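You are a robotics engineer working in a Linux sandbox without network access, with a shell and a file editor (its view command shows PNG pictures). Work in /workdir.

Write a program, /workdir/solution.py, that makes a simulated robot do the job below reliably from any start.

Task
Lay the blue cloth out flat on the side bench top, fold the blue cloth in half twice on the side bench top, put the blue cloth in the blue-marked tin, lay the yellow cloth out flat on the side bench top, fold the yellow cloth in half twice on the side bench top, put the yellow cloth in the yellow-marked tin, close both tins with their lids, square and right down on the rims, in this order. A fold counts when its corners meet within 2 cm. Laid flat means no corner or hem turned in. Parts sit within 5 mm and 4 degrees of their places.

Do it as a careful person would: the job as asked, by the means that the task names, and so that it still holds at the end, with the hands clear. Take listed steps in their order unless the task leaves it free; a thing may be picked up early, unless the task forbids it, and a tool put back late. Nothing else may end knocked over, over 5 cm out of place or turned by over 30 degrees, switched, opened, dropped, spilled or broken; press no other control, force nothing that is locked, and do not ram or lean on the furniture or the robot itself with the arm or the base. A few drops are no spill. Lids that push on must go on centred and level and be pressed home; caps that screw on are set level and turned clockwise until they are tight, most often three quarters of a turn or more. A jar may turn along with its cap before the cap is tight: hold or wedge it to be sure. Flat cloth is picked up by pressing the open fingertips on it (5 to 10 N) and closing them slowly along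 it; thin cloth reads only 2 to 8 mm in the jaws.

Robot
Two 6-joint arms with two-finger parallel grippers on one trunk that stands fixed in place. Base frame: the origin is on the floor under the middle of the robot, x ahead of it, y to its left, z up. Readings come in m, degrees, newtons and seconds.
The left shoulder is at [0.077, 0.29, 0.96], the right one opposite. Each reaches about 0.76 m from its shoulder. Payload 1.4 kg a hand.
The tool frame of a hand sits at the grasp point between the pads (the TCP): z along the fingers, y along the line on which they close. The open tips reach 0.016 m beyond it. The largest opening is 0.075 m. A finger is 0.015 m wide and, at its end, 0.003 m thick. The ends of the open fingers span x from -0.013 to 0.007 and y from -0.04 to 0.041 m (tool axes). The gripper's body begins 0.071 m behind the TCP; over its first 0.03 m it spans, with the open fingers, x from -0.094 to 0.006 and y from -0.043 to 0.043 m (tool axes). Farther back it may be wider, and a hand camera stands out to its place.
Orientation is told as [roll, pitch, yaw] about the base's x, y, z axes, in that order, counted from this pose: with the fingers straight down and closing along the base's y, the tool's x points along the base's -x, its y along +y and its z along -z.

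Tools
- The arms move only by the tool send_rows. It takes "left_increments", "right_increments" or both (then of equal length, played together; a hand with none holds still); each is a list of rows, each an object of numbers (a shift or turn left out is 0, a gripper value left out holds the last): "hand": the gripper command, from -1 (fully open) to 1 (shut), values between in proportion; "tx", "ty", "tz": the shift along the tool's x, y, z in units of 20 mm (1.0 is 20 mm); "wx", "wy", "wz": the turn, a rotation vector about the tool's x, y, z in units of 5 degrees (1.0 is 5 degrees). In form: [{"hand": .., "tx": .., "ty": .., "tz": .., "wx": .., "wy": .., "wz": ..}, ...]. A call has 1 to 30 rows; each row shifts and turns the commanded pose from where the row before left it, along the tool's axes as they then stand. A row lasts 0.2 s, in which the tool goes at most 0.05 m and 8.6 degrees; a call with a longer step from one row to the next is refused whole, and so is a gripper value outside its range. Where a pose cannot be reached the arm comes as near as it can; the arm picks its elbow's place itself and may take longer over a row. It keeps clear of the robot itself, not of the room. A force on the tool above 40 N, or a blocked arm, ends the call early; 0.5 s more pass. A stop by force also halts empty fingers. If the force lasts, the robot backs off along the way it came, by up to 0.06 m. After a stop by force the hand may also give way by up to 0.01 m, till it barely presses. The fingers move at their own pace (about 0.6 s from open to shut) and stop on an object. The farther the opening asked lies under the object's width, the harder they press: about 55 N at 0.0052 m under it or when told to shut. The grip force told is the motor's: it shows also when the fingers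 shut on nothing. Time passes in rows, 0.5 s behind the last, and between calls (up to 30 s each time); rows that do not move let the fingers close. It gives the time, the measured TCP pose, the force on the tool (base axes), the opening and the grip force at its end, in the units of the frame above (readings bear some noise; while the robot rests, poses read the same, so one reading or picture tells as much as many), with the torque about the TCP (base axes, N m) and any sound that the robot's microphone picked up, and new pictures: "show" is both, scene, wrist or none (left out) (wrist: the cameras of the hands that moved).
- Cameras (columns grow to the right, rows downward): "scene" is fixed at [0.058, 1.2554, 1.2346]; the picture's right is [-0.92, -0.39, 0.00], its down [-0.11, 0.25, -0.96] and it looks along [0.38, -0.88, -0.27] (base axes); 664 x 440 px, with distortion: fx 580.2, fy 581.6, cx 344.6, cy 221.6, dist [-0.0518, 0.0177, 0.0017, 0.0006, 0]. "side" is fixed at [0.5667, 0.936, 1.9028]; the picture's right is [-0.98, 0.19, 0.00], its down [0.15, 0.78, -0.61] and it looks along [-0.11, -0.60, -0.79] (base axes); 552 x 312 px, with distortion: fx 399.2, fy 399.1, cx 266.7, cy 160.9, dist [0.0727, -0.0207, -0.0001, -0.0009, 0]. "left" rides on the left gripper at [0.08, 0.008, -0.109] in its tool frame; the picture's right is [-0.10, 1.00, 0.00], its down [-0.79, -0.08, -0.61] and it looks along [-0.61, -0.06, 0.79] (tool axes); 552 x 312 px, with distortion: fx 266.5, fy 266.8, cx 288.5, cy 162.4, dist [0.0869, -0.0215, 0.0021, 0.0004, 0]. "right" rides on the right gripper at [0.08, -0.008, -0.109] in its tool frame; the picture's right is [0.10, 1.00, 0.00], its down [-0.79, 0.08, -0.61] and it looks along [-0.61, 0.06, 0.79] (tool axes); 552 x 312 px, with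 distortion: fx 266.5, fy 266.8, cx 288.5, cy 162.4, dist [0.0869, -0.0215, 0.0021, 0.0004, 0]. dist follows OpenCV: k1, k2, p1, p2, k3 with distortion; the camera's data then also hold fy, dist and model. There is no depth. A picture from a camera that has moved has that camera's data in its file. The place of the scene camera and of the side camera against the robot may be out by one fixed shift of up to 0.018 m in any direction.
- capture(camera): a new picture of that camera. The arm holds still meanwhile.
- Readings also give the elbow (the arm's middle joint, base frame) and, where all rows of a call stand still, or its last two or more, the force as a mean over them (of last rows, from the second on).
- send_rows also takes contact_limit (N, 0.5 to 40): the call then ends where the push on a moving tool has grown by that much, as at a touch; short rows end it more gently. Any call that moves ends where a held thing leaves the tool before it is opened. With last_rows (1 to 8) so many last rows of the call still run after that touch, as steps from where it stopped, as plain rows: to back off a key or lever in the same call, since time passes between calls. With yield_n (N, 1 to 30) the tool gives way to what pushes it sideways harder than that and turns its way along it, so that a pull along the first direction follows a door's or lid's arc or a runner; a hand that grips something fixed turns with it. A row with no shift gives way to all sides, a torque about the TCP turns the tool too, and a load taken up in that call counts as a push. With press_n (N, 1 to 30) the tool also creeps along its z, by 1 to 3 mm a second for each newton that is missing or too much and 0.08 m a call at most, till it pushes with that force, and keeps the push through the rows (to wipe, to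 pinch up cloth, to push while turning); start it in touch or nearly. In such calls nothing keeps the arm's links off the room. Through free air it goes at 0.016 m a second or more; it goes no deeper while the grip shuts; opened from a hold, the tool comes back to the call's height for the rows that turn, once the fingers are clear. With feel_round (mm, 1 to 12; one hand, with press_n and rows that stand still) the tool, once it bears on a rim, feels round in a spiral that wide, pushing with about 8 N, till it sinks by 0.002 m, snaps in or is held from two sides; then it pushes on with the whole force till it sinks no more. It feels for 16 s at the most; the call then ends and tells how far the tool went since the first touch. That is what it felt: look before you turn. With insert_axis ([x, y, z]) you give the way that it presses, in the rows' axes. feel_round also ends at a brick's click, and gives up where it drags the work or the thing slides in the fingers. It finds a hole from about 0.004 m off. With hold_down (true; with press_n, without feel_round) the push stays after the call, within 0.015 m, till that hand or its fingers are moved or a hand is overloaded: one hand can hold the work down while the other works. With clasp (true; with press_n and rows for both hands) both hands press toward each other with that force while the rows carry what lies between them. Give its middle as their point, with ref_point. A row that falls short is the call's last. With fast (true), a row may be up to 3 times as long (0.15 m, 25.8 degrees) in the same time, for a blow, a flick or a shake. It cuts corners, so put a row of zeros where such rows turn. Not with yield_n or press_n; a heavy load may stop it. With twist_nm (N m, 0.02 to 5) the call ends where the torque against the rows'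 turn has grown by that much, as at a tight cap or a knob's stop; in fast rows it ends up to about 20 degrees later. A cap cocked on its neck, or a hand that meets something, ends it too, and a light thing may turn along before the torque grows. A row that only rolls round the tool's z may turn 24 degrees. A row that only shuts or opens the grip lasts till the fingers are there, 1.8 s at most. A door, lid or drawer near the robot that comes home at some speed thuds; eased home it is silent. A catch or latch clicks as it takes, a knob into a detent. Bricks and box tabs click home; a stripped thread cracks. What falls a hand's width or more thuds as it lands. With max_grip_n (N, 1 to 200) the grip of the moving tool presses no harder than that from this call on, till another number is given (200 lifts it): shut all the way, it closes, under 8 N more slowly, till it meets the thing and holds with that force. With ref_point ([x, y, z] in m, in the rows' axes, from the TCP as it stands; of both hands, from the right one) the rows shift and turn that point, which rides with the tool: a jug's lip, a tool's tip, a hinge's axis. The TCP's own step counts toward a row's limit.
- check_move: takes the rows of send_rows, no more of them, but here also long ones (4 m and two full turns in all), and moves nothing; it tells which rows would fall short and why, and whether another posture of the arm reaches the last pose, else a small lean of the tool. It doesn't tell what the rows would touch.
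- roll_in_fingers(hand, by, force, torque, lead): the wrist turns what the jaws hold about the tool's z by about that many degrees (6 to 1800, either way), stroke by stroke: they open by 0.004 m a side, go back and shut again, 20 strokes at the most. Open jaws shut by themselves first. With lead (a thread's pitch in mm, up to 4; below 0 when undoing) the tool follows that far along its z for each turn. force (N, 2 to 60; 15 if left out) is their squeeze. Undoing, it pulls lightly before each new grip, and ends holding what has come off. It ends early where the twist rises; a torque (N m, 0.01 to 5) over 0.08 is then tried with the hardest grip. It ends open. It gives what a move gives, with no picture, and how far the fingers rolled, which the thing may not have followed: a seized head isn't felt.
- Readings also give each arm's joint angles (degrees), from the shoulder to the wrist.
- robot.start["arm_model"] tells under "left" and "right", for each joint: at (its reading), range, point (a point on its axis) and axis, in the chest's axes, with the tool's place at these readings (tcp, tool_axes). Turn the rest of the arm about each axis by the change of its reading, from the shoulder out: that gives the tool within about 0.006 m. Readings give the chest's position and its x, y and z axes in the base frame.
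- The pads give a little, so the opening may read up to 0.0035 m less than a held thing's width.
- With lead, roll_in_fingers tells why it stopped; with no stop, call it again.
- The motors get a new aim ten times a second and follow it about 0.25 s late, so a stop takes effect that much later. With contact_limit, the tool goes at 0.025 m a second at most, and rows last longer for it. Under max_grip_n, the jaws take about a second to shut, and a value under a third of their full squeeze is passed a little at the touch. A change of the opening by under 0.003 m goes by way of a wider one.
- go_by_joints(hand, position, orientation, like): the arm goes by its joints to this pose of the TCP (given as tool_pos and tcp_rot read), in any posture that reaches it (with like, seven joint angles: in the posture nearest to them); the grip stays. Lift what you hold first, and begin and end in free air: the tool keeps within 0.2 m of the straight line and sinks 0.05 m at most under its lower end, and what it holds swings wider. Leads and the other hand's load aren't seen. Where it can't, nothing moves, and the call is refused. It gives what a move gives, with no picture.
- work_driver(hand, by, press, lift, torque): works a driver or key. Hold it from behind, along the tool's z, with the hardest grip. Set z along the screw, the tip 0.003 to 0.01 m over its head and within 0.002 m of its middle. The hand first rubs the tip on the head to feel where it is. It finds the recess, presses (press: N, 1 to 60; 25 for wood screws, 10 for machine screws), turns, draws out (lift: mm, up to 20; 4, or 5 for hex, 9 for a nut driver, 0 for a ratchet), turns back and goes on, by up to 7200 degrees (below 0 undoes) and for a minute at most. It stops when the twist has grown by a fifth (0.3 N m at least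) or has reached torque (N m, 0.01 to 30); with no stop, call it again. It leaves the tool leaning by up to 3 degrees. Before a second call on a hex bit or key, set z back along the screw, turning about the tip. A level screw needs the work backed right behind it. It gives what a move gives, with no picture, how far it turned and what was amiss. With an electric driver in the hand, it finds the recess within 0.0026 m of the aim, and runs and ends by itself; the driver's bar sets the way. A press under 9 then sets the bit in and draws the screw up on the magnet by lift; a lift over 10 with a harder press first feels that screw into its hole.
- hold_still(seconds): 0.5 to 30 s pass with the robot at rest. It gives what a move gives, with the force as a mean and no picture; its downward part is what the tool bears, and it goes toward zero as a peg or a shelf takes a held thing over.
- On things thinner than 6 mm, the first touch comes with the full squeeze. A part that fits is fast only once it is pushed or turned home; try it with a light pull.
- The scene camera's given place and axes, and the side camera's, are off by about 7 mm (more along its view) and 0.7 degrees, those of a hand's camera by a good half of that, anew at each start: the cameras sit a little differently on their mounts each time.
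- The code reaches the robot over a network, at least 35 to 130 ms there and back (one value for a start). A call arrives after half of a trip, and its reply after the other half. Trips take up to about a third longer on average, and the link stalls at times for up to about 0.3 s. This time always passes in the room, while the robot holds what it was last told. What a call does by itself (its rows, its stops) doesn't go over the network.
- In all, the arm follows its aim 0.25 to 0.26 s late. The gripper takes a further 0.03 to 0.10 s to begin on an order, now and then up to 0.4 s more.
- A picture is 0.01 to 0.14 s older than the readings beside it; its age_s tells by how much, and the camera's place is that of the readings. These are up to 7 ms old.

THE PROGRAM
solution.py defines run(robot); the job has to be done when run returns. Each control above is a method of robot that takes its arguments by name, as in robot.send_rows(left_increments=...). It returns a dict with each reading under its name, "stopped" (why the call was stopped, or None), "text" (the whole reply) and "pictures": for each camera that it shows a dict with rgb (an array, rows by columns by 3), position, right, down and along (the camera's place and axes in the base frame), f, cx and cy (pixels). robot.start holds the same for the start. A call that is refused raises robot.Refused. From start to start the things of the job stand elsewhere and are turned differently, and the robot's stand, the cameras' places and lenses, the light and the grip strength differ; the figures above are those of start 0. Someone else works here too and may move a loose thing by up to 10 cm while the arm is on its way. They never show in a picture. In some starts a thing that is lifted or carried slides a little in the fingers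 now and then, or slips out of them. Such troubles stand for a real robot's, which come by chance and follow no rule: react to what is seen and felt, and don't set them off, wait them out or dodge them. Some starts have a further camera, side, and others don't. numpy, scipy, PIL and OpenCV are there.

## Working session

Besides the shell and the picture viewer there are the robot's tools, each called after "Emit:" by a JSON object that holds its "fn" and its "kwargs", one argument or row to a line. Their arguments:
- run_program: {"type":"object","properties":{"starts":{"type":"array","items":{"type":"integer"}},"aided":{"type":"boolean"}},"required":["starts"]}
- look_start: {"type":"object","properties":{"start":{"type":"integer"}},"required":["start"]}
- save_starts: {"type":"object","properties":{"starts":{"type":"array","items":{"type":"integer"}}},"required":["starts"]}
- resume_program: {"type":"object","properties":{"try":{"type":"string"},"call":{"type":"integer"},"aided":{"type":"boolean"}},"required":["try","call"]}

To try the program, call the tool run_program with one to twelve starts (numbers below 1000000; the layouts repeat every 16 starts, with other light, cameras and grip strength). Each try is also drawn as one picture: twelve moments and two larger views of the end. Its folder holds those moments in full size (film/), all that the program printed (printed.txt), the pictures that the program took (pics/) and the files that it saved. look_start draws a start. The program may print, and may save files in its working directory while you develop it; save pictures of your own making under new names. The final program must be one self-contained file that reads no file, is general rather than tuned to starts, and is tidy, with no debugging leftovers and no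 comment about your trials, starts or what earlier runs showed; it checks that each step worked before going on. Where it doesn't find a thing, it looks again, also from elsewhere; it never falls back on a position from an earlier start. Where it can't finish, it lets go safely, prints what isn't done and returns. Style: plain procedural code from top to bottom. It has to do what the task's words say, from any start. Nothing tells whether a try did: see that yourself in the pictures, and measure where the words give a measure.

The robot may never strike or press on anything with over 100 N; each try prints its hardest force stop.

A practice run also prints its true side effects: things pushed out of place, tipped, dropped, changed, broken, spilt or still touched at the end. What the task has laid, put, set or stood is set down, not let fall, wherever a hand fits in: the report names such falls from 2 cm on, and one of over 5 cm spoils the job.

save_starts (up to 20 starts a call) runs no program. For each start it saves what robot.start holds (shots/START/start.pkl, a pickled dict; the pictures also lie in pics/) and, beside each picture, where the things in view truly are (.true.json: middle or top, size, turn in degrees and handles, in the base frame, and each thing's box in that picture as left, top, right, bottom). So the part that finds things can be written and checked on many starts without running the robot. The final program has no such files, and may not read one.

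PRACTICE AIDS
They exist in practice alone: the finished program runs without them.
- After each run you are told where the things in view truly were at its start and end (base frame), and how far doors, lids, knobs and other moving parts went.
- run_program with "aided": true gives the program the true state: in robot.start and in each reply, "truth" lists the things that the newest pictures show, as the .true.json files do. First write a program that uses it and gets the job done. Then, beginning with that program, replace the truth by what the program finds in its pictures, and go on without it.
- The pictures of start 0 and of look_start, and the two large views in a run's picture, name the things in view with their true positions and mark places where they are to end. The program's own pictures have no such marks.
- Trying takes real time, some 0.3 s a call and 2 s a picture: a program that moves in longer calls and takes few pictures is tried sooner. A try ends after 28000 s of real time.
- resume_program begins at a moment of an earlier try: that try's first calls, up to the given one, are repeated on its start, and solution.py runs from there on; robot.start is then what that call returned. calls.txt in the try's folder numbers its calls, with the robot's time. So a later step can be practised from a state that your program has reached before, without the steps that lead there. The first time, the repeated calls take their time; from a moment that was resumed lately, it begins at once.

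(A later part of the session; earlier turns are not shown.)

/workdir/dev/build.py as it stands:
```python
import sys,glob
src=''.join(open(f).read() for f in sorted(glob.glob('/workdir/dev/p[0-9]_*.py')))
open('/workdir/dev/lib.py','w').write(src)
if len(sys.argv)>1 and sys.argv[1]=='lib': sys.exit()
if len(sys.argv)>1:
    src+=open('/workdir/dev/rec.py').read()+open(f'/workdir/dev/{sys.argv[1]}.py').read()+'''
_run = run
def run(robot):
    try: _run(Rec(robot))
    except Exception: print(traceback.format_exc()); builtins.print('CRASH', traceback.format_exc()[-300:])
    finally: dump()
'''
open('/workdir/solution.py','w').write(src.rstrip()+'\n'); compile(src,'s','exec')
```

```bash
cd /workdir; cat dev/p5_flat.py dev/p6_fold.py
```

```text
# ---------------------------------------------------------------- laying flat

ROUNDS = 14


def spread(plan, middle, flip):
    """Lift the cloth by the held edge and lay it down, trailing behind that edge; flip turns it over."""
    way = np.array([-plan["way"] if flip else plan["way"], 0])
    first, last = middle - way * (CLOTH / 2 + 0.07), middle + way * (CLOTH / 2 - 0.035)
    first[0] = max(first[0], STATE["near"] - 0.03, ARMS["left"]["base"][0] + 0.18)
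    if not (hang(plan, first, CLOTH + 0.03) and carry([edge_at(plan, spot + overhang(plan), height) for spot, height in (
            (first + way * 0.01, 0.215), (first + way * 0.06, 0.19), (first + way * 0.12, 0.155), (last - way * 0.01, 0.03),
            (last + way * 0.006, 0.018), (last, 0.004))], stride=0.02)):
        return False
    DEV("laid")
    release({hand: (plan["rotations"][hand] @ grip["rotation"].T @ np.r_[unit(grip["bite"][0] - grip["bite"][1]), 0])[:2]
             * (0 if flip else 0.7 * PINCH_GAP) for hand, grip in plan["grips"].items()}, push=0 if flip else 5)
    return True


def draw_out(colour, shape):
    """Lift the heap by a corner, or else by a tip of it, and trail it over the free part of the bench."""
    corners, (vertices, bend) = find_corners(shape), find_vertices(shape)
    options = [(grip["cost"] + 2 * (k not in corners) + (not shape["hem"][k]) + STATE["chance"].uniform(0, 0.7)
                + tried_before(grip["target"]), grip)
               for k in list(vertices[bend[vertices] > 0]) + list(range(0, len(bend), 80))
               for grip in find_grips("left", shape, shape["outline"][k])]
    if not options:
        return False
    grip = min(options, key=lambda option: option[0])[1]
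    STATE["tried"].append(grip["target"])
    if not pinch(colour, {"left": grip}):
        return False
    tail, head = work_spot(colour) + [0.05, -0.1], work_spot(colour) + [-0.04, 0.17]
    rotation = attitude(np.clip(yaw_of(aimed("left")[1]), -50 * DEG, 20 * DEG))
    top = tip_pose(tail, 0.33, rotation)
    up = [here("left", 0.05), here("left", 0.2, (shape["middle"] - grip["target"]) / 2), straight(here("left", 0.33), top, 2)[0], top]
    down = [tip_pose(tail + (head - tail) * part, height, rotation) for part, height in ((0.2, 0.25), (0.9, 0.03), (1, 0.008))]
    if not (carry([{"left": pose} for pose in up], stride=0.03, rest=3) and carry([{"left": pose} for pose in down])):
        return False
    release({"left": unit(head - tail) * PINCH_GAP / 2})
    return True


def tried_before(target):
    """The extra cost of a target for the attempts that have just failed near it."""
    return 1.5 * sum(distance(target, tried) < 0.03 for tried in STATE["tried"])


def rated_edges(shape):
    """Pairs of outline points to spread the cloth by, the best first: ends of a hem, or tips far apart."""
    outline, corners, (vertices, bend) = shape["outline"], find_corners(shape), find_vertices(shape)
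    pairs = []
    for first, last in find_hems(shape):
        length = (last - first) % len(outline) * 0.001
        if 0.13 < length < 1.1 * CLOTH:
            loose = [k not in corners for k in (first, last)]
            pairs.append((max(CLOTH - length, 0) / 0.025 + 1.5 * sum(loose), first, last, (CLOTH - length) * (loose[1] - loose[0])))
    for a, b in itertools.combinations(vertices[bend[vertices] > 0], 2):
        if distance(outline[a], outline[b]) > 0.16:
            pairs.append((10 - 8 * distance(outline[a], outline[b]) + sum(k not in corners for k in (a, b)), a, b, 0))
    return sorted([(cost + STATE["chance"].uniform(0, 0.7) + tried_before(outline[a]) + tried_before(outline[b]),
                    outline[a], outline[b], *rest) for cost, a, b, *rest in pairs], key=lambda edge: edge[0])


def find_quad(shape):
    """Corners of the four-sided figure that fits the outline: near right, far right, far left, near left."""
    outline = shape["outline"]
    middle, _, angle = cv2.minAreaRect(outline.astype(np.float32))
    sides = []
    for normal in wrap(angle * DEG, np.pi / 2) + np.array([2, 3, 0, 1]) * np.pi / 2:
        out, along = (outline - middle) @ toward(normal), (outline - middle) @ toward(normal + np.pi / 2)
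        sides.append(fit_line(outline[out.max() - out < np.minimum(along.max() - np.abs(along) - 0.01, out.max())]))
    return np.array([meeting(sides[k], sides[(k + 1) % 4]) for k in range(4)])


def off_outline(shape, points):
    return np.linalg.norm(shape["outline"] - points[:, None], axis=2).min(1)


def corner_indices(shape):
    """Indices of the outline's farthest points along its diagonals: near right, far right, far left, near left."""
    quad = find_quad(shape)
    return [(shape["outline"] @ diagonal(quad, k)).argmax() for k in range(4)]


def diagonal(quad, k):
    return unit(unit(quad[k] - quad[k - 1]) + unit(quad[k] - quad[(k + 1) % 4]))


def flawed_corners(shape):
    """The corners of a spread cloth that are blunt, show no seams or end a side that is too short."""
    quad, corners = find_quad(shape), corner_indices(shape)
    sides = np.linalg.norm(shape["outline"][corners] - shape["outline"][np.roll(corners, 1)], axis=1)
    seams = np.array([min(shape["seam"].take(k + way * np.arange(8, 30), mode="wrap").mean() for way in (1, -1)) for k in corners])
    print("flat? area %.2f hem %.2f" % (shape["area"] / CLOTH ** 2, shape["hem"].mean()), np.round(sides * 1e3), np.round(off_outline(shape, quad) * 1e3), np.round(seams, 1))
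    return np.nonzero((np.minimum(sides, np.roll(sides, -1)) < CLOTH - 0.011) | (off_outline(shape, quad) > 0.01) | (seams < 0.3))[0]


def stances(hand, spots, other):
    """Lists of poses in which the hand presses its shut fingertips on the spots, leaning away from the other place."""
    base, found = ARMS[hand]["base"], []
    far = max(spots, key=lambda spot: distance(spot, base))
    for yaw, lean in itertools.product((0, -45, 45, -90, 90), (0, 16, 32)):
        upright = tip_pose(far, 0.01, attitude(heading(far - base[:2]) + yaw * DEG))
        rotation = within_reach(hand, leant(upright, lean * DEG, heading(other - spots[0])))[1]
        poses = [tip_pose(spot, 0, rotation) for spot in spots]
        if all(leeway(hand, pose) > 0 and clear_of_tins(pose) for pose in poses):
            found.append((np.arccos(min(-rotation[2, 2], 1)) + abs(yaw) * DEG / 6, poses))
    return found


def put_down(hand, pose, push):
    """Bring the shut fingertips down on a place and press."""
    high, low = (within_reach(hand, (pose[0] + up * UP, pose[1])) for up in (0.07, 0.018))
    if not (travel({hand: high}, gaps={hand: 0}) and move({hand: low}, stride=0.02, rest=2)):
        return False
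    settle({hand: low}, 0.003)
    return play({hand: straight(aimed(hand), pose, 4) + [pose] * 2}, push=[0, 0, 0, 0, push / 2, push], free=False)


def sweep(pin, start, end):
    """Hold the cloth down at pin with one hand and stroke it from start to end with the other."""
    while in_tins(end, 0.022) and distance(start, end) > 0.01:
        end = end + unit(start - end) * 0.004
    options = sorted([(a[0] + b[0], hand, a[1][0], b[1]) for hand in HANDS for a, b in itertools.product(
        stances(OTHER[hand], [pin], start), stances(hand, [start, end], pin))], key=lambda option: option[0])
    for _, hand, held, (first, last) in options:
        if all(clearance({OTHER[hand]: held, hand: (pose[0] + up * UP, pose[1])}) > ARM_ROOM + 0.012
               for pose, up in ((first, 0), (first, 0.07), (last, 0))):
            if put_down(OTHER[hand], held, V["pin"]) and put_down(hand, first, V["push"]):
                play({hand: straight(first, last, steps_between(first, last, 0.008))}, push=V["push"], rest=2, free=False)
                print("  swept", hand, np.round(start, 2), np.round(end, 2), fingers(hand, end, unit(end - start)), "| pin", fingers(OTHER[hand], pin, unit(end - start)))
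            for each in (hand, OTHER[hand]):
                rise([each], 0.03, stride=0.015)
            rise(HANDS, CLEAR, gaps=dict.fromkeys(HANDS, PINCH_GAP))
            return True
    print("no stance")
    return False


def skim(hand, inner, way, tilt=1.5):
    """Hold the cloth down with one finger and brush over it with the other, which turns out what is turned in on top."""
    out = heading(inner - ARMS[hand]["base"][:2])
    yaw = out + wrap(heading(way) + np.pi / 2 - out, np.pi)
    gaps = np.linspace(0.008, 0.073, 14)
    for lean in sorted(range(-21, 43, 3), key=abs):
        path = [leant(tip_pose(inner + way * gap / 2, 0, attitude(yaw, lean * DEG)), -tilt * DEG, heading(-way)) for gap in gaps]
        if all(leeway(hand, pose) > DEG and clear_of_tins(pose) for pose in (path[0], path[-1])):
            break
    else:
        print("can't skim")
        return False
    high, low = (within_reach(hand, (path[0][0] + up * UP, path[0][1])) for up in (0.08, 0.02))
    if travel({hand: high}, gaps={hand: gaps[0]}) and move({hand: low}, stride=0.02, rest=2):
        settle({hand: low}, 0.002)
        play({hand: straight(aimed(hand), path[0], 5) + path[:1] * 2 + path}, {hand: np.r_[[gaps[0]] * 7, gaps]},
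             [0, 0, 0, 0, 0, 4, 8], rest=1, free=False)
        print("  skimmed", hand, fingers(hand, inner, -way))
        look(hand)
    return rise([hand], 0.04, stride=0.01)


def lay_flat(colour):
    """Spread and smooth the cloth until it lies flat; return its footprint, or None."""
    smoothed = 0
    for _ in range(ROUNDS):
        shape = survey_cloth(colour)
        DEV("state")
        if shape is None:
            return None
        if shape["area"] > 0.86 * CLOTH ** 2:
            flaws = flawed_corners(shape)
            if not len(flaws) and shape["area"] > 0.95 * CLOTH ** 2:
                return shape
            if smoothed < 2:
                for k in flaws if len(flaws) else range(4):
                    smooth_corner(shape, k, (smoothed + V["knead"]) % 2)
                park(["right"])
                smoothed += 1
                continue
        smoothed, plan = 0, plan_hold(shape, rated_edges(shape)[:8])
        if plan is None:
            done = draw_out(colour, shape)
        else:
            print("plan: way", plan["way"], "cost %.1f" % plan["cost"], "yaws", np.round(plan["yaws"] / DEG))
            STATE["tried"] += [grip["target"] for grip in plan["grips"].values()]
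            done = pinch_both(colour, plan) and spread(plan, work_spot(colour) + [0, plan["shift"]])
        set_down(colour)
        park(["right"])
        if done:
            STATE["cloths"][colour], STATE["tried"] = around(work_spot(colour), 0.16), []
    return None


# ---------------------------------------------------------------- folding

def outline_corners(shape):
    return shape["outline"][corner_indices(shape)]


def first_fold(colour, shape):
    """Lift the cloth by the middles of its side hems, so that it hangs doubled, and lay it down with the corners trailing."""
    corners, grips = outline_corners(shape), {}
    for hand, ends in zip(HANDS, (corners[[3, 2]], corners[[0, 1]])):
        middle = shape["outline"][np.linalg.norm(shape["outline"] - ends[:, None], axis=2).max(0).argmin()]
        grips[hand] = make_grip(hand, shape, middle, heading(ends[1] - ends[0]) - SIDE[hand] * np.pi / 2, least_lean=15)
    if not (all(grips.values()) and pinch(colour, grips)):
        return False
    plan = dict(width=span(), rotations={hand: turn((-SIDE[hand] * np.pi / 2 - grip["yaw"]) * UP) @ grip["rotation"]
                                         for hand, grip in grips.items()})
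    x, y = work_spot(colour, CLOTH / 2, 0.04) + [0.035, 0]
    y = carry([{hand: here(hand, 0.13) for hand in HANDS}, edge_at(plan, x - 0.18, y, 0.135)], stride=0.02, rest=1) \
        and pull_taut(plan, x - 0.18, y, 0.135)
    rep("hang")
    if y in (False, None) or not carry([edge_at(plan, x - back, y, up, -lean * V["roll"] * DEG) for back, up, lean in (
            (0.175, 0.115, 0), (0.09, 0.085, 0), (0.03, 0.03, 0.8), (0.012, 0.012, 1), (0, 0.008, 1))], stride=0.012):
        return False
    rep("laid")
    slip_off({hand: np.array([0.025, 0]) for hand in HANDS})
    rep("fold1")
    return True


def lift_edge(hand, colour, shape, first, last, layers, part, gap):
    """Scoop up the edge between two corners with all its layers; return the grip, or None."""
    grip = make_grip(hand, shape, first + part * (last - first), heading(last - first), layers, gap=gap)
    for _ in range(3 if grip else 0):
        if not pinch(colour, {hand: grip}):
            return None
        outer, inner = grip["bite"]
        inward = unit(inner - outer)
        if not carry([{hand: here(hand, 0.05, inward * 0.02)}], stride=0.012, rest=2):
            return None
        view = look(hand)
        strip = np.array([[above(outer + inward * depth + unit(first - last) * aside, 0.001) for depth in np.arange(0.012, 0.034, 0.002)]
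                          for aside in np.arange(-0.02, 0.04, 0.002)])
        cloth, bare = (sample(view, mask, strip).mean() for mask in cloth_and_ground(view, colour))
        print("left behind: cloth %.2f bare %.2f gap %.1f" % (cloth, bare, STATE["reply"][hand + "_finger_gap"] * 1e3))
        rep("lifted")
        if cloth < 0.25 * bare:
            return grip
        carry([{hand: tip_pose(inner + inward * 0.006, 0.005, grip["rotation"])}], stride=0.012)
        release({hand: -inward * 0.015})
    return None


def second_fold(colour, shape):
    """Turn the right half over on to the left one; the hand rolls so that the hems unfold as it lets go."""
    corners = outline_corners(shape)
    grip = lift_edge("left", colour, shape, corners[0], corners[1], 2, V["f2"], PINCH_GAP)
    if grip is None:
        return False
    start = grip["bite"][1]
    way = unit(corners[3] - corners[0])
    length = 2 * ((corners[0] + corners[3]) / 2 - start) @ way + 0.006
    rotation = attitude(heading(way) - np.pi / 2)
    route = [{"left": leant(tip_pose(start + way * ahead, up, rotation), roll * DEG, heading(-way))} for ahead, up, roll in (
        (0.055, 0.075, 5), (length / 2, 0.088, 20), (length - 0.055, 0.078, 35), (length - 0.022, 0.052, 45),
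        (length - 0.004, 0.025, 45), (length, 0.01, 45), (length + 0.022, 0.03, 45), (length + 0.022, 0.08, 10))]
    if not carry(route[:-2], stride=0.012, rest=1):
        return False
    rep("over")
    move({"left": here("left", 0.016)}, gaps={"left": 0.02}, rest=2, free=False)
    carry(route[-2:], stride=0.012)
    rep("fold2")
    return True


def stow(colour, shape):
    """Take the folded cloth by its last fold and trail it into its tin."""
    corners = outline_corners(shape)
    park(["left"])
    grip = lift_edge("right", colour, shape, corners[0], corners[1], 4, V["f4"], V["g4"])
    if grip is None:
        return False
    spot = STATE["tins"][colour] - [(0.5 - V["f4"]) * CLOTH / 2, 0]
    rotation = within_reach("right", tip_pose(spot, 0.01, attitude(0)))[1]
    route = [{"right": tip_pose(spot + [0, aside], up, rotation)} for aside, up in (
        (0.12, 0.14), (0.055, 0.11), (0.025, 0.085), (0, 0.06), (-0.025, 0.032), (-0.04, 0.012))]
    if not carry([{"right": here("right", 0.1, [0, 0.02])}, {"right": here("right", 0.14, [0, 0.02])}, route[0]], stride=0.02, rest=3):
        return False
    rep("hang")
    look("right")
    if not carry(route[1:], stride=0.01, rest=1):
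        return False
    rep("in")
    look("right")
    slip_off({"right": np.array([0, -0.012])})
    rep("stowed")
    return True
```

```bash
cd /workdir; cat dev/rec.py dev/x_flat.py dev/x_sw.py; cat dev/ed.py dev/L
```

```text
# ================= DEV ONLY =================
import os, pickle, time, sys, traceback, builtins, copy
REC = dict(views=[], calls=[], notes=[])
START = int(os.getcwd().split('start')[-1].split('_')[0]) if 'start' in os.getcwd() else -1
_T0 = time.time()
def print(*a, **k):
    with open('log.txt', 'a') as f:
        builtins.print('[%d %.0fs %.0fr]' % (len(REC['calls']), STATE['reply']['time'] if 'reply' in STATE else 0, time.time() - _T0), *a, file=f)
np.set_printoptions(precision=3, suppress=True, linewidth=200)
class Rec:
    def __init__(s, robot): s.r = robot; s.start = robot.start; s.Refused = robot.Refused
    def __getattr__(s, name):
        def call(**k):
            try: out = getattr(s.r, name)(**k)
            except s.r.Refused:
                print('refused',name); raise
            REC['calls'].append(dict(name=name, out={a: b for a, b in out.items() if a not in ('pictures', 'text', 'truth')}, cmd={h:ARMS[h]['command'] for h in ARMS},by=[f.name for f in traceback.extract_stack()[-6:-1]]))
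            if name == 'capture': REC['truth'] = out.get('truth')
            for line in out['text'].splitlines():
                if 'sound' in line or 'heard' in line or 'short' in line: print('   >>', line[:200])
            return out
        return call
_look = look
def keep(v, tag):
    d = {k: x for k, x in v.items() if k != 'rgb'}
    d.update(png=cv2.imencode('.png', v['rgb'])[1], tag=tag, colour=STATE.get('colour'), truth=REC.get('truth'), call=len(REC['calls']), time=STATE['reply']['time']); v['id'] = d['id'] = len(REC['views']); REC['views'].append(d)
def look(hand, tag=None):
    v = _look(hand); v['truth'] = REC.get('truth')
    keep(v, tag or '/'.join(f.name for f in traceback.extract_stack()[-4:-1] if f.name[0] != '<')); return v
def snap(cam, tag=''):
    v = dict(STATE['robot'].capture(camera=cam)['pictures'][cam]); v['hand'] = cam; keep(v, tag); return v
def truth(name, cam='side', tag=None):
    for c in (cam, 'scene'):
        if c not in STATE['robot'].start['pictures'] and c == 'side' and not REC.get('resumed'): continue
        if tag: snap(c, tag)
        else: STATE['robot'].capture(camera=c)
        t = [t for t in REC['truth'] or [] if t['name'] == name]
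        if t: return t if 'lid' in name else t[0]
def mark(name):
    STATE['reply'] = STATE['robot'].hold_still(seconds=0.5)
    n = len(REC['calls']) + REC.get('base', 0)
    pickle.dump(dict(ARMS=ARMS, STATE={k: v for k, v in STATE.items() if k not in ('robot', 'survey')}, n=n), open(f'mark_{n}.pkl', 'wb')); print('MARK', name, n)
def restore(robot, path):
    d = pickle.load(open('/workdir/runs/' + path, 'rb')); ARMS.update(d['ARMS']); STATE.update(d['STATE'], robot=robot); STATE.setdefault('tried',[]); STATE.setdefault('lids',{}); STATE.setdefault('closed',[]); REC.update(base=d['n'], resumed=True)
def dump():
    print('cpu %.0f'%time.process_time())
    pickle.dump(dict(REC, ARMS=ARMS, STATE={k: v for k, v in STATE.items() if k not in ('robot', 'survey')}), open('data.pkl', 'wb'))
def frame_fix(robot):
    T={t['name']:t for t in robot.start.get('truth') or []}
    if 'blue-marked tin' not in T or 'yellow-marked tin' not in T: return
    a,b=(np.array(T[c+'-marked tin']['top'][:2]) for c in COLOURS); p,q=(STATE['tins'][c] for c in COLOURS)
    R=turn(UP*(heading(q-p)-heading(b-a)))[:2,:2]; STATE['fix']=(R,(p+q)/2-R@(a+b)/2)
def mine(P):
    P=np.array(P,float); R,t=STATE['fix']; return np.concatenate([P[...,:2]@R.T+t,P[...,2:]-0.73],-1)
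def DEV(tag,grip=None):
    t=truth(STATE['colour']+' cloth',tag=None if grip is not None else tag,cam='side' if grip is not None else 'scene') if 'fix' in STATE else None
    c=np.full((4,3),np.nan) if t is None else mine(t['own_corners'])
    if grip is not None:
        d=np.linalg.norm(c[:,:2]-grip['target'],axis=1); r=STATE['reply']
        print('  pinch',tag,np.round(grip['target'],2),'yaw %.0f lean %.0f'%(grip['yaw']/DEG,np.arccos(-grip['rotation'][2,2]*.99999)/DEG),'corner',d.argmin(),'off %.0f'%(d.min()*1e3),fingers(tag,grip['bite'][1] if grip['layers'] else np.mean(grip['bite'],0),unit(grip['bite'][1]-grip['bite'][0])))
    elif t is not None and tag!='taut': print(tag,'open',t['lies_open'],'top %.0f'%((t['top_z']-.73)*1e3),'sides',np.round(np.linalg.norm(c-np.roll(c,1,0),axis=1)*1e3),'diag',np.round(np.linalg.norm(c[:2]-c[2:],axis=1)*1e3),'z',np.round(c[:,2]*1e3))
    return t
_cloth_shape=cloth_shape
def cloth_shape(views,*a,**k):
    s=_cloth_shape(views,*a,**k); REC.setdefault('shapes',[]).append(([v.get('id') for v in views],a,k,sys._getframe(1).f_code.co_name)); return s
def begin(robot):
    set_up(robot); calibrate(); frame_fix(robot); find_bench(STATE['survey']); park(['right']); search_bench(); print('bench',STATE['near'],STATE['far'],{c:o.mean(0) for c,o in STATE['cloths'].items()}); mark('cal')
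def rep(tag):
    n=STATE['colour']+' cloth'; t=truth(n,cam='scene',tag=tag) or truth(n) or truth(n,cam='right')
    if not t: return print(tag,'no truth')
    c=mine(t['own_corners'])*1e3; d=np.linalg.norm(c[:,None]-c,axis=2); I=lambda v:str(np.round(v).astype(int).tolist()).replace(' ','')
    if d.max()>130:
        P=min([((0,1),(3,2)),((0,3),(1,2))],key=lambda P:d[P[0]]+d[P[1]]); P=sorted(P,key=lambda p:-c[p[0],1]); s='pairs '+' '.join('%.0f %s+%s'%(d[p],I(c[p[0]]),I(c[p[1]]-c[p[0]])) for p in P)
    else: s='all %.0f at %s %s'%(d.max(),I(c.mean(0)[:2]),I(c-np.r_[c.mean(0)[:2],0]))
    print(tag,s,'top %.0f'%((t['top_z']-.73)*1e3),t.get('lies_open'),*[I((tip_of(measured(h))-above([0,0],0))*1e3)+'%.1f'%(STATE['reply'][h+'_finger_gap']*1e3) for h in HANDS if ARMS[h]['gap']==0])
    return t
def MARK(plan):
    STATE['plan']=plan; rep('pinched'); mark('pinched'); return True
def variant():
    import fcntl
    with open('/workdir/dev/queue.txt','r+') as f:
        fcntl.flock(f,fcntl.LOCK_EX); L=f.read().splitlines(); f.seek(0); f.truncate(); f.write('\n'.join(L[1:]))
    print('VARIANT',L[0]); return eval('dict(%s)'%L[0])
def fingers(hand,origin,inward):
    p=measured(hand); r=STATE['reply']; g=r[hand+'_finger_gap']; y=p[1][:,1]*np.sign(p[1][:2,1]@inward); t=tip_of(p)-above(origin,0)
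    o,i=t-y*g/2,t+y*g/2; F=np.array(r[hand+'_contact_force']); T=np.array(r[hand+'_ft_torque'])
    return 'gap %.1f tilt %.1f outer %.0f,%.1f inner %.0f,%.1f F %.0f,%.0f T %.2f'%(g*1e3,np.arcsin(y[2])/DEG,o[:2]@inward*1e3,o[2]*1e3,i[:2]@inward*1e3,i[2]*1e3,F[:2]@inward,F[2],T[:2]@[inward[1],-inward[0]])
def LREP(tag,grip,colour=None):
    lid=composed(measured('right'),inverse(grip)); T={}
    for cam in ('right','left'):
        STATE['robot'].capture(camera=cam)
        for t in REC['truth'] or []: T.setdefault(t['name'],[]).append(t)
        if 'square tin lid' in T and 'strapped tin pair' in T: break
    if 'square tin lid' not in T: return print(tag,'no truth')
    t=min(T['square tin lid'],key=lambda t:distance(mine(t['centre']),lid[0])); c=lid[0]+lid[1][:,2]*.0175-above([0,0],0); r=STATE['reply']
    s='%s true-mine %s yaw %.1f tilt %s gap %.1f F %s'%(tag,np.round((mine(t['centre'])-c)*1e3),wrap(t['yaw']*DEG+heading(STATE['fix'][0][:,0])-heading(lid[1][:,0]),np.pi/2)/DEG,t['tilt'],r['right_finger_gap']*1e3,np.round(r['right_contact_force']))
    if colour and 'strapped tin pair' in T:
        p=T['strapped tin pair'][0]; q=np.array(p['centre'][:2])+toward(p['yaw']*DEG+np.pi/2)*(.091 if colour=='yellow' else -.091)
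        s+=' | off tin %s z %.0f yaw %.0f pair %s %s'%(np.round((t['centre'][:2]-q)*1e3),(t['centre'][2]-.7475)*1e3,wrap(t['yaw']-p['yaw'],90),p['centre'][:2],p['yaw'])
    print(s)
def restore_at(robot,run,n):
    d=pickle.load(open(f'/workdir/runs/{run}/data.pkl','rb')); ARMS.update(d['ARMS']); STATE.update(d['STATE'],robot=robot,reply=robot.start,tried=[]); REC.update(base=n,resumed=True)
    k=n-d.get('base',0)
    while 'left_tool_pos' not in d['calls'][k-1]['out']: k-=1
    STATE['reply']=dict(d['calls'][k-1]['out'],text='')
    for h in HANDS: ARMS[h].update(command=d['calls'][k-1]['cmd'][h],going=np.zeros(6),gap=OPEN,adrift=False); take_reading(h)
    t=truth(STATE['colour']+' cloth'); c=mine(t['own_corners'])[:,:2]; STATE['cloths'][STATE['colour']]=around(c.mean(0),0.15)

ROUNDS=10
def chain_of(colour):
    STATE['colour']=colour; print('COLOUR',colour,V)
    STATE['shape']=shape=lay_flat(colour); mark('flat')
    if shape is None or not first_fold(colour,shape): return
    park(['right']); STATE['shape']=shape=survey_cloth(colour); mark('fold1')
    if not second_fold(colour,shape): return
    STATE['shape']=shape=survey_cloth(colour); mark('fold2')
    ok=stow(colour,shape); views_of('right',around(STATE['tins'][colour],0.08),3,True); mark('stowed'); del STATE['cloths'][colour]; park(['right'])
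    return ok
V=dict(knead=START%2,roll=(0,25)[START//2%2],f2=(.3,.42)[START//4%2],f4=(.35,.5)[START%2],g4=(.034,.046)[START//2%2])
def run(robot):
    begin(robot); chain_of('blue')

V=dict(pin=9,push=4)
def plow(shape):
    quad=find_quad(shape); mid=quad.mean(0)
    for k in flawed_corners(shape):
        d=diagonal(quad,k); tip=shape['outline'][corner_indices(shape)[k]]; e=quad[k]+d*((tip-quad[k])@d)
        print('corner',k); skim(HANDS[int(k<2)],e-d*0.05,d) or skim(HANDS[int(k>=2)],e-d*0.05,d); DEV('after')
def run(robot):
    restore_at(robot,'056_start7',195); colour='blue'
    shape=survey_cloth(colour); DEV('state'); c=outline_corners(shape)
    plan=plan_hold(shape,[(0,c[0],c[1],0)]); print('plan',plan['way'],plan['cost'])
    ok=pinch_both(colour,plan) and spread(plan,work_spot(colour),True); set_down(colour); park(['right'])
    if not ok: return
    STATE['cloths'][colour]=around(work_spot(colour),0.16)
    STATE['shape']=shape=survey_cloth(colour); DEV('state'); mark('flipped')
    plow(shape); park(['right'])
    STATE['shape']=shape=survey_cloth(colour); DEV('state'); flawed_corners(shape); mark('plowed')
import re
def sub(f,a,b):
    s=open(f).read(); assert s.count(a)==1,(f,a,s.count(a)); open(f,'w').write(s.replace(a,b))
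def fn(f,name,new):
    s=open(f).read(); m=re.search(r'^def %s\(.*?(?=^\S|\Z)'%name,s,re.S|re.M); assert m,name
    open(f,'w').write((s[:m.start()]+(new.strip('\n')+'\n\n\n' if new else '')+s[m.end():]).rstrip('\n')+'\n')
#!/bin/bash
# L runprefix [grep -E pattern] [width]
P="$1*"; [ -d /workdir/runs/$1 ] && P=$1; for d in /workdir/runs/$P; do echo "== $(basename $d)"; grep -v "MARK\|>>" $d/log.txt | grep -E "${2:-.}" | sed 's/ [0-9]*s [0-9]*r\]/]/g; s/np.float64//g; s/\. / /g; s/  */ /g; s/; the commanded pose.*//' | cut -c1-${3:-160}; done
```

```bash
cd /workdir; ls runs | grep -E "^04[7]|^05[6-8]" | tr '\n' ' '; echo; dev/L 047_start4 "^.*state|pinch " 150 | head -24; dev/L 047_start7 "state" 150 | head; dev/L 058 "state|after" 150; dev/L 056 "hang|laid pairs|fold1|fold2|stowed" 170 | head -50; nproc; free -g | head -2
```

```text
047_start0 047_start1 047_start10 047_start11 047_start3 047_start4 047_start5 047_start6 047_start7 047_start8 056_start0 056_start1 056_start2 056_start3 056_start4 056_start5 056_start6 056_start7 057_start7 058_start7 
== 047_start4
[82] state open 0.3 top 45 sides [ 32 78 85 128.] diag [158 53.] z [ 1 1 16 1.]
[92] pinch left [0.21 0.35] yaw 64 lean 0 corner 0 off 10 gap 0.0 tilt 1.9 outer 5,1.8 inner 5,1.8 F 1,10 T 0.04
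[104] pinch left [0.21 0.35] yaw 64 lean 0 corner 0 off 4 gap 0.0 tilt 2.1 outer 8,1.9 inner 8,1.9 F 0,14 T 0.00
[115] pinch left [0.21 0.35] yaw 64 lean 0 corner 0 off 18 gap 0.0 tilt 2.1 outer 7,1.7 inner 7,1.7 F 1,11 T -0.06
[131] state open 0.34 top 38 sides [ 18 87 84 140.] diag [152 82.] z [ 1 1 25 1.]
[141] pinch left [0.29 0.34] yaw -21 lean 0 corner 1 off 54 gap 0.0 tilt 1.0 outer 6,2.1 inner 6,2.1 F 2,15 T 0.08
[157] pinch left [0.29 0.34] yaw -21 lean 0 corner 0 off 62 gap 2.2 tilt 0.8 outer 2,2.5 inner 4,2.5 F 1,10 T 0.06
[168] pinch right [0.26 0.14] yaw -40 lean 0 corner 2 off 71 gap 0.0 tilt -0.1 outer -1,0.2 inner -1,0.2 F -4,8 T 0.00
[182] pinch right [0.26 0.14] yaw -40 lean 0 corner 2 off 61 gap 1.8 tilt -0.2 outer -1,0.3 inner 0,0.3 F -2,11 T -0.01
[207] state open 0.41 top 26 sides [ 28 142 116 231.] diag [256 119.] z [ 1 11 1 1.]
[215] pinch left [0.45 0.17] yaw -98 lean 9 corner 3 off 8 gap 1.8 tilt 8.9 outer -6,-2.2 inner -4,-1.9 F -5,10 T 0.04
[226] pinch right [ 0.42 -0.02] yaw 82 lean 9 corner 2 off 28 gap 1.8 tilt 9.4 outer -4,-2.1 inner -3,-1.8 F -5,8 T 0.00
[245] state open 0.93 top 14 sides [233 231 233 226.] diag [349 302.] z [1 1 3 1.]
[255] pinch left [0.27 0.19] yaw -90 lean 9 corner 3 off 29 gap 1.6 tilt 9.7 outer -1,0.4 inner 0,0.7 F -4,12 T -0.04
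== 047_start7
[79] state open 0.3 top 53 sides [ 61 76 115 160.] diag [190 56.] z [1 1 1 1.]
[117] state open 0.55 top 28 sides [213 93 106 181.] diag [192 200.] z [1 1 8 2.]
[154] state open 0.78 top 34 sides [231 147 224 232.] diag [293 293.] z [3 1 1 1.]
[195] state open 0.84 top 18 sides [225 161 227 230.] diag [291 303.] z [18 1 1 4.]
[232] state open 0.92 top 19 sides [236 214 229 222.] diag [319 318.] z [9 1 2 3.]
[271] state open 0.87 top 24 sides [243 166 203 241.] diag [324 269.] z [6 1 1 1.]
[309] state open 0.84 top 17 sides [239 175 221 205.] diag [305 291.] z [7 1 1 1.]
== 058_start7
[12] state open 0.81 top 21 sides [151 173 218 213.] diag [248 278.] z [ 1 1 14 5.]
[64] state open 0.72 top 21 sides [147 226 128 199.] diag [268 235.] z [ 1 16 16 7.]
[75] after open 0.75 top 18 sides [156 229 126 203.] diag [269 245.] z [ 1 16 16 9.]
[84] after open 0.73 top 18 sides [153 219 127 203.] diag [264 241.] z [ 1 16 16 9.]
[94] after open 0.72 top 18 sides [153 220 122 203.] diag [264 238.] z [ 1 10 16 9.]
[104] after open 0.73 top 19 sides [154 218 122 200.] diag [261 239.] z [ 1 10 16 9.]
[117] state open 0.73 top 19 sides [154 218 122 200.] diag [261 239.] z [ 1 10 16 9.]
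== 056_start0
[262] hang pairs 17 [256,192,36]+[-17,2,-2] 17 [264,-51,31]+[-11,12,5] top 155 0.09 [252,185,141]1.6 [251,-46,140]1.8
[264] laid pairs 4 [323,197,6]+[-3,0,3] 13 [334,-51,1]+[0,13,1] top 28 0.46 [429,192,9]1.6 [431,-35,14]1.8
[268] fold1 pairs 5 [323,196,5]+[-3,1,4] 14 [334,-52,1]+[0,14,1] top 16 0.5
[298] fold2 all 21 at [322,193] [[2,-4,21],[4,4,18],[-3,0,4],[-3,-1,1]] top 39 0.26
[326] hang all 42 at [325,-93] [[4,22,65],[8,3,46],[-6,-12,42],[-6,-14,45]] top 163 0.1 [384,-99,139]2.3
[334] stowed all 24 at [331,-172] [[0,-13,25],[11,1,25],[-6,7,13],[-6,5,10]] top 28 0.26
== 056_start1
[383] hang pairs 5 [253,236,30]+[-1,-4,2] 21 [259,-1,40]+[-19,-4,-9] top 150 0.1 [253,236,138]1.7 [254,6,139]1.7
[385] laid pairs 2 [323,240,1]+[0,-1,2] 17 [345,-3,1]+[-17,-2,0] top 26 0.45 [428,237,8]1.7 [431,12,12]1.7
[389] fold1 pairs 2 [323,240,1]+[0,-1,2] 16 [344,-3,1]+[-16,-2,0] top 16 0.5
[423] fold2 all 22 at [329,238] [[-5,0,1],[13,-8,6],[0,10,10],[-7,-1,4]] top 34 0.27
[451] hang all 127 at [359,-16] [[-1,-70,35],[-29,-19,63],[8,52,3],[21,37,1]] top 162 0.15 [392,-51,142]9.2
[459] stowed all 117 at [380,-82] [[-8,-21,5],[-47,-47,5],[9,46,48],[47,22,15]] top 57 0.27
== 056_start2
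[357] hang pairs 24 [268,203,31]+[-23,0,6] 13 [252,-26,42]+[3,-8,-10] top 153 0.09 [256,197,141]1.8 [257,-37,139]1.8
[359] laid pairs 9 [324,207,1]+[8,0,3] 17 [340,-24,7]+[-14,-9,-3] top 22 0.45 [431,196,5]1.8 [430,-34,7]1.8
[363] fold1 pairs 8 [324,208,1]+[7,-1,3] 17 [340,-23,7]+[-14,-10,-3] top 15 0.49
[395] fold2 all 27 at [333,211] [[-6,8,1],[8,-14,11],[-1,0,23],[-1,7,4]] top 34 0.26
[422] hang all 51 at [270,-89] [[-6,-17,48],[15,2,91],[-5,11,78],[-5,4,52]] top 178 0.09 [331,-97,145]2.3
[430] stowed all 40 at [275,-178] [[-6,14,5],[13,-21,11],[-6,-9,15],[-1,15,8]] top 31 0.27
== 056_start3
== 056_start4
== 056_start5
== 056_start6
== 056_start7
2
               total        used        free      shared  buff/cache   available
Mem:               3           0           3           0           0           3
```

```bash
cd /workdir; cat dev/off.py dev/ortho.py dev/corner.py dev/tucks.py dev/zoom.py
```

```text
import sys,glob,pickle,os; sys.path.insert(0,'/workdir/dev')
import lib; from lib import *
from sheet import sheet,label
np.set_printoptions(precision=3,suppress=True,linewidth=200)
def runs(pat): return sorted(os.path.basename(os.path.dirname(f)) for f in glob.glob(f'/workdir/runs/{pat}*/data.pkl'))
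def load(run):
    D=pickle.load(open(f'/workdir/runs/{run}/data.pkl','rb')); ARMS.update(D['ARMS']); STATE.clear(); STATE.update(D['STATE'])
    for v in D['views']: v['rgb']=cv2.imdecode(v['png'],1)
    return D
def tr(v,name):
    t=[t for t in v['truth'] or [] if t['name']==name]; return t[0] if t else None
if __name__=='__main__':
    ims=[]
    for r in (runs(sys.argv[1][:-1]) if sys.argv[1][-1]=='*' else sys.argv[1].split(',')):
        D=load(r); cond=sys.argv[2] if len(sys.argv)>2 else 'True'
        ims+=[label(s['rgb'],f"{r[4:]} {i} {s['tag'][-30:]}") for i,s in enumerate(D['views']) if eval(cond,dict(i=i,n=len(D['views']),cam=s['hand'],tag=s['tag'],call=s['call']))]
    sheet(ims,int(sys.argv[3]) if len(sys.argv)>3 else 3,'/workdir/view/a.png',int(sys.argv[4]) if len(sys.argv)>4 else 480)
from off import *
def mine(P):
    P=np.array(P,float); R,t=STATE['fix']; return P[...,:2]@R.T+t
def surveys(D):
    S=[s for s in D['shapes'] if s[3]=='survey_cloth']
    return [s for s,n in zip(S,S[1:]+[None]) if n is None or n[0][0]!=s[0][0]]
def ortho(D,s,half=0.15,px=300):
    V=[D['views'][i] for i in s[0]]; col=s[1][0]; sh=cloth_shape(V,*s[1],**s[2])
    if sh is None: return np.zeros((px,px,3),np.uint8),None,V
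    mid=(sh['outline'].min(0)+sh['outline'].max(0))/2; half=min(half,np.ptp(sh['outline'],axis=0).max()/2+0.02); step=2*half/px; P=grid(mid,half,step,0.002)
    W=[];I=[]
    for v in V:
        way=v['place']-P; w=sample(v,np.pad(~grown(ARMS[v['hand']]['fingers'],9)[2:-2,2:-2],2),P)*(way[...,2]*.25**3/(way*way).sum(2)**2)**6
        im=sample(v,v['rgb'],P); im*=170/np.median(v['rgb'][tint(v,col)].max(1)) if tint(v,col).any() else 1
        W.append(w[...,None]); I.append(im)
    im=np.clip((np.array(I)*W).sum(0)/(np.sum(W,0)+1e-20),0,255).astype(np.uint8)[:px,:px].copy()
    t=[tr(v,col+' cloth') for v in V]; t=[x for x in t if x]
    if t and 'fix' in STATE:
        for c in mine(t[-1]['own_corners']):
            r,cc=(c-P[0,0,:2])/step; cv2.circle(im,(int(cc),int(r)),2,(255,0,0),-1)
    return np.ascontiguousarray(im[::-1,::-1]),sh,V
if __name__=='__main__':
    ims=[]; cols=int(sys.argv[3]); px=int(sys.argv[4])
    for r in (runs(sys.argv[1][:-1]) if sys.argv[1][-1]=='*' else [sys.argv[1][:3]+'_start'+x for x in sys.argv[1][4:].split(',')]):
        D=load(r); S=surveys(D)
        for i,s in enumerate(S):
            if eval(sys.argv[2],dict(i=i,n=len(S),call=D['views'][s[0][-1]]['call'],tag=D['views'][s[0][-1]]['tag'],col=s[1][0])):
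                im,sh,V=ortho(D,s,px=px); ims.append(label(im,f"{r[9:]} #{i} [{V[-1]['call']}]"))
    sheet(ims,cols,'/workdir/view/a.png',px)
from ortho import *
# corner.py run:survey:own_corner ...  -> closest raw views of that corner
ims=[]
for a in sys.argv[1:]:
    r,i,k=a.split(':'); D=load(r[:3]+'_start'+r[4:]); s=surveys(D)[int(i)]; V=[D['views'][j] for j in s[0]]
    t=[x for x in (tr(v,s[1][0]+' cloth') for v in V) if x][-1]; p=above(mine(t['own_corners'])[int(k)],0)
    V=[v for v in V if 20<project(v,p)[0]<530 and 20<project(v,p)[1]<290]
    for v in sorted(V,key=lambda v:np.linalg.norm(v['place']-p))[:2]:
        im=cv2.getRectSubPix(v['rgb'],(70,70),tuple(map(float,project(v,p))))
        ims.append(label(cv2.resize(im,(280,280),interpolation=cv2.INTER_CUBIC),a))
sheet(ims,6,'/workdir/view/a.png',210)
from ortho import *
for r in sum([runs(p) for p in sys.argv[1:]],[]):
    D=load(r); out=[]
    if 'fix' not in STATE: continue
    last=0
    for s in surveys(D):
        V=[D['views'][i] for i in s[0]]; col=s[1][0]
        if 'lay_flat' not in V[-1]['tag']: continue
        t=[x for x in (tr(v,col+' cloth') for v in V) if x]
        by={b for c in D['calls'][last:V[-1]['call']] for b in c['by']}; last=V[-1]['call']
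        act='S' if 'spread' in by else 'D' if 'draw_out' in by else 'm' if by&{'smooth_corner','stroke'} else '-'
        if not t: continue
        if t[-1]['lies_open']<.75: out.append(act); continue
        sh=cloth_shape(V,*s[1],**s[2]); c=mine(t[-1]['own_corners'])
        d=[cv2.pointPolygonTest((sh['outline']*1e3).astype(np.float32),tuple(p*1e3),True) for p in c]
        face='+' if cross(c[1]-c[0],c[2]-c[1])>0 else '-'
        out.append('%s%s%d(%s)'%(act,face,t[-1]['lies_open']*100,','.join('%d'%x if x>2.5 else '' for x in d)))
    print(r,' '.join(out))
from off import *
ims=[]
for r in (runs(sys.argv[1][:-1]) if sys.argv[1][-1]=='*' else sys.argv[1].split(',')):
    D=load(r)
    for i,v in enumerate(D['views']):
        if eval(sys.argv[2],dict(i=i,tag=v['tag'],cam=v['hand'],n=len(D['views']),call=v['call'])):
            col=v.get('colour') or STATE.get('colour','blue'); b=blobs(opened(tint(v,col),3),50)
            if not b: continue
            rr,cc=np.nonzero(b[0]); h=max(np.ptp(rr),np.ptp(cc))//2+15; a,c=(rr.min()+rr.max())//2,(cc.min()+cc.max())//2
            im=np.pad(v['rgb'],((h,h),(h,h),(0,0)))[a:a+2*h,c:c+2*h].astype(float); im=im*200/np.percentile(v['rgb'][b[0]].max(1),80)
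            ims.append(label(cv2.resize(np.clip(im,0,255).astype(np.uint8),(400,400),interpolation=cv2.INTER_CUBIC),f"{r[:3]} {r[9:]} {i} "+v['tag'][-14:]))
sheet(ims,int(sys.argv[3]),'/workdir/view/a.png',int(sys.argv[4]))
```

```bash
cd /workdir/dev; python3 build.py lib; python3 tucks.py 047 056 2>&1 | cut -c1-260
```

```text
047_start0 - - S S-94(,,,)
047_start1 - S-83(,27,,) S-91(,,,) S-94(,,,)
047_start10 - S - S-84(,,,) S-94(,,,)
047_start11 - S-94(,,,) S-97(,,,) --94(,,,) S-90(,,,) S-95(,,,)
047_start3 - S-83(,,,) S-90(,,3,) --89(,,,) S-91(,,,) --89(,,,) S-91(,,3,)
047_start4 - - S S-93(,,,)
047_start5 - S S-86(,,,) S-89(,,,) --90(,,,4) --95(,,,)
047_start6 - S-94(,,,) S-92(,,,) S-90(,,,) S-95(,,,)
047_start7 - S S-78(,6,,) S-84(,8,,) S-92(,,,) S-87(,13,,) S-84(,9,,)
047_start8 - S - S-77(,,29,) S-78(,,12,) S-83(,,,) S-93(,,,)
056_start0 - - S S-84(,11,,) m-97(,,,)
056_start1 - S S-94(,,,) m-89(,,2,) m-79(,,,) - S-94(,,,) m-95(,,,) m-96(,,,)
056_start2 - S-84(,,3,) m-85(,,5,) m-84(,,3,) S-89(,8,,) m-94(,6,,) m-98(,6,,) S-98(,8,,)
056_start3 - S-83(,,3,) m-87(,,4,) m-83(,,4,) --79(,,,) S-83(,,22,) m-86(,,18,) m-89(,,27,) S-94(,,10,) m-95(,,18,)
056_start4 - S S S-89(,19,,3) m-93(,23,,3) m-94(,23,,) S-94(,18,,3) m-97(,17,,2) m-99(,8,,3) S-95(,15,,3)
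056_start5 - - - - - S S S - S
056_start6 - S-95(,,9,) m-85(,,,3) m-78(,,,10) --77(,,,5) m - - - -
056_start7 - - S S-81(39,8,,) m-86(31,6,,) m-89(34,7,,2) S-91(,,,) m-93(,2,,) m-90(,3,,) --91(,3,,)
```

```bash
cd /workdir/dev; python3 ortho.py '047:4,7' "i>=3 and i<9" 5 300 && echo ok
```

```text
ok
```

View /workdir/view/a.png

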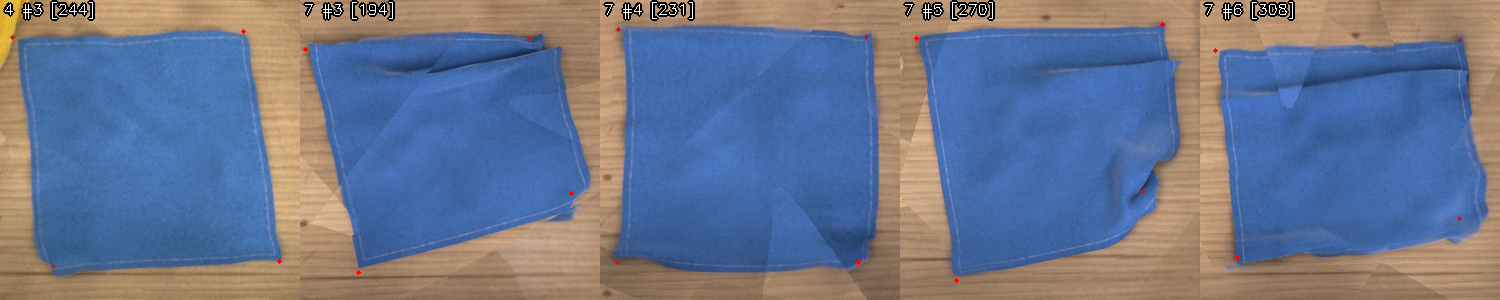

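```bash
cd /workdir; ls runs/056_start[012]/mark*; cat dev/calls.py dev/crop.py | head -40; grep -n "MARK" runs/056_start[0124]/log.txt | cut -c1-90; dev/L 056_start4 "state" 130
```

```text
runs/056_start0/mark_244.pkl
runs/056_start0/mark_282.pkl
runs/056_start0/mark_309.pkl
runs/056_start0/mark_343.pkl
runs/056_start0/mark_68.pkl
runs/056_start1/mark_364.pkl
runs/056_start1/mark_405.pkl
runs/056_start1/mark_435.pkl
runs/056_start1/mark_467.pkl
runs/056_start1/mark_71.pkl
runs/056_start2/mark_338.pkl
runs/056_start2/mark_377.pkl
runs/056_start2/mark_406.pkl
runs/056_start2/mark_438.pkl
runs/056_start2/mark_68.pkl
from off import *
D=load(sys.argv[1]); h=sys.argv[2]
for rng in sys.argv[3].split(','):
    a,b=map(int,rng.split('-'))
    for i in range(a,b+1):
        c=D['calls'][i-1]; o=c['out']
        if c['name']!='capture': print(i,'/'.join(c['by'][-3:]),np.round(np.array(o[h+'_tool_pos'])*1e3).astype(int).tolist(),np.round(o[h+'_contact_force']).astype(int).tolist(),o[h+'_finger_gap'],o[h+'_gripper_force'],(o['stopped'] or '')[11:],o.get('sound',''))
    print()
from off import *
ims=[]
for r in runs(sys.argv[1]):
    D=load(r)
    for i,v in enumerate(D['views']):
        if eval(sys.argv[2],dict(r=r,i=i,tag=v['tag'],cam=v['hand'])):
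            c,w=project(v,tip_of(v['tool'])).astype(int); h=int(sys.argv[5]) if len(sys.argv)>5 else 80
            ims.append(label(cv2.resize(np.clip(v['rgb'][max(w-h,0):w+h,c-h:c+h]*1.5,0,255).astype(np.uint8),(320,320),interpolation=cv2.INTER_CUBIC),r[9:]+' '+v['tag'][-20:]))
sheet(ims,int(sys.argv[3]),'/workdir/view/a.png',int(sys.argv[4]))
runs/056_start0/log.txt:3:[68 139s 246r] MARK cal 68
runs/056_start0/log.txt:37:[244 514s 1177r] MARK flat 244
runs/056_start0/log.txt:46:[282 582s 1300r] MARK fold1 282
runs/056_start0/log.txt:53:[309 629s 1406r] MARK fold2 309
runs/056_start0/log.txt:62:[343 684s 1513r] MARK stowed 343
runs/056_start1/log.txt:3:[71 142s 256r] MARK cal 71
runs/056_start1/log.txt:66:[364 755s 1523r] MARK flat 364
runs/056_start1/log.txt:76:[405 823s 1618r] MARK fold1 405
runs/056_start1/log.txt:84:[435 875s 1708r] MARK fold2 435
runs/056_start1/log.txt:92:[467 924s 1814r] MARK stowed 467
runs/056_start2/log.txt:3:[68 138s 242r] MARK cal 68
runs/056_start2/log.txt:55:[338 682s 1376r] MARK flat 338
runs/056_start2/log.txt:64:[377 747s 1479r] MARK fold1 377
runs/056_start2/log.txt:71:[406 796s 1557r] MARK fold2 406
runs/056_start2/log.txt:79:[438 847s 1655r] MARK stowed 438
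runs/056_start4/log.txt:3:[71 139s 217r] MARK cal 71
runs/056_start4/log.txt:79:[477 956s 1794r] MARK flat 477
== 056_start4
[82] state open 0.3 top 45 sides [ 32 78 85 128.] diag [158 53.] z [ 1 1 16 1.]
[138] state open 0.46 top 32 sides [ 53 196 112 183.] diag [226 169.] z [ 1 1 16 28.]
[198] state open 0.58 top 32 sides [ 70 217 105 188.] diag [230 208.] z [11 1 15 18.]
[252] state open 0.89 top 18 sides [216 200 185 229.] diag [340 234.] z [17 5 2 1.]
[283] state open 0.93 top 18 sides [231 209 192 232.] diag [348 253.] z [8 7 2 1.]
[312] state open 0.94 top 11 sides [231 204 200 233.] diag [348 256.] z [8 8 2 1.]
[362] state open 0.94 top 20 sides [228 208 205 226.] diag [346 260.] z [8 8 1 1.]
[391] state open 0.97 top 12 sides [227 219 216 225.] diag [344 280.] z [9 2 1 1.]
[408] state open 0.99 top 10 sides [230 226 226 227.] diag [344 297.] z [8 1 1 1.]
[459] state open 0.95 top 16 sides [216 217 212 224.] diag [337 274.] z [2 4 1 1.]
```

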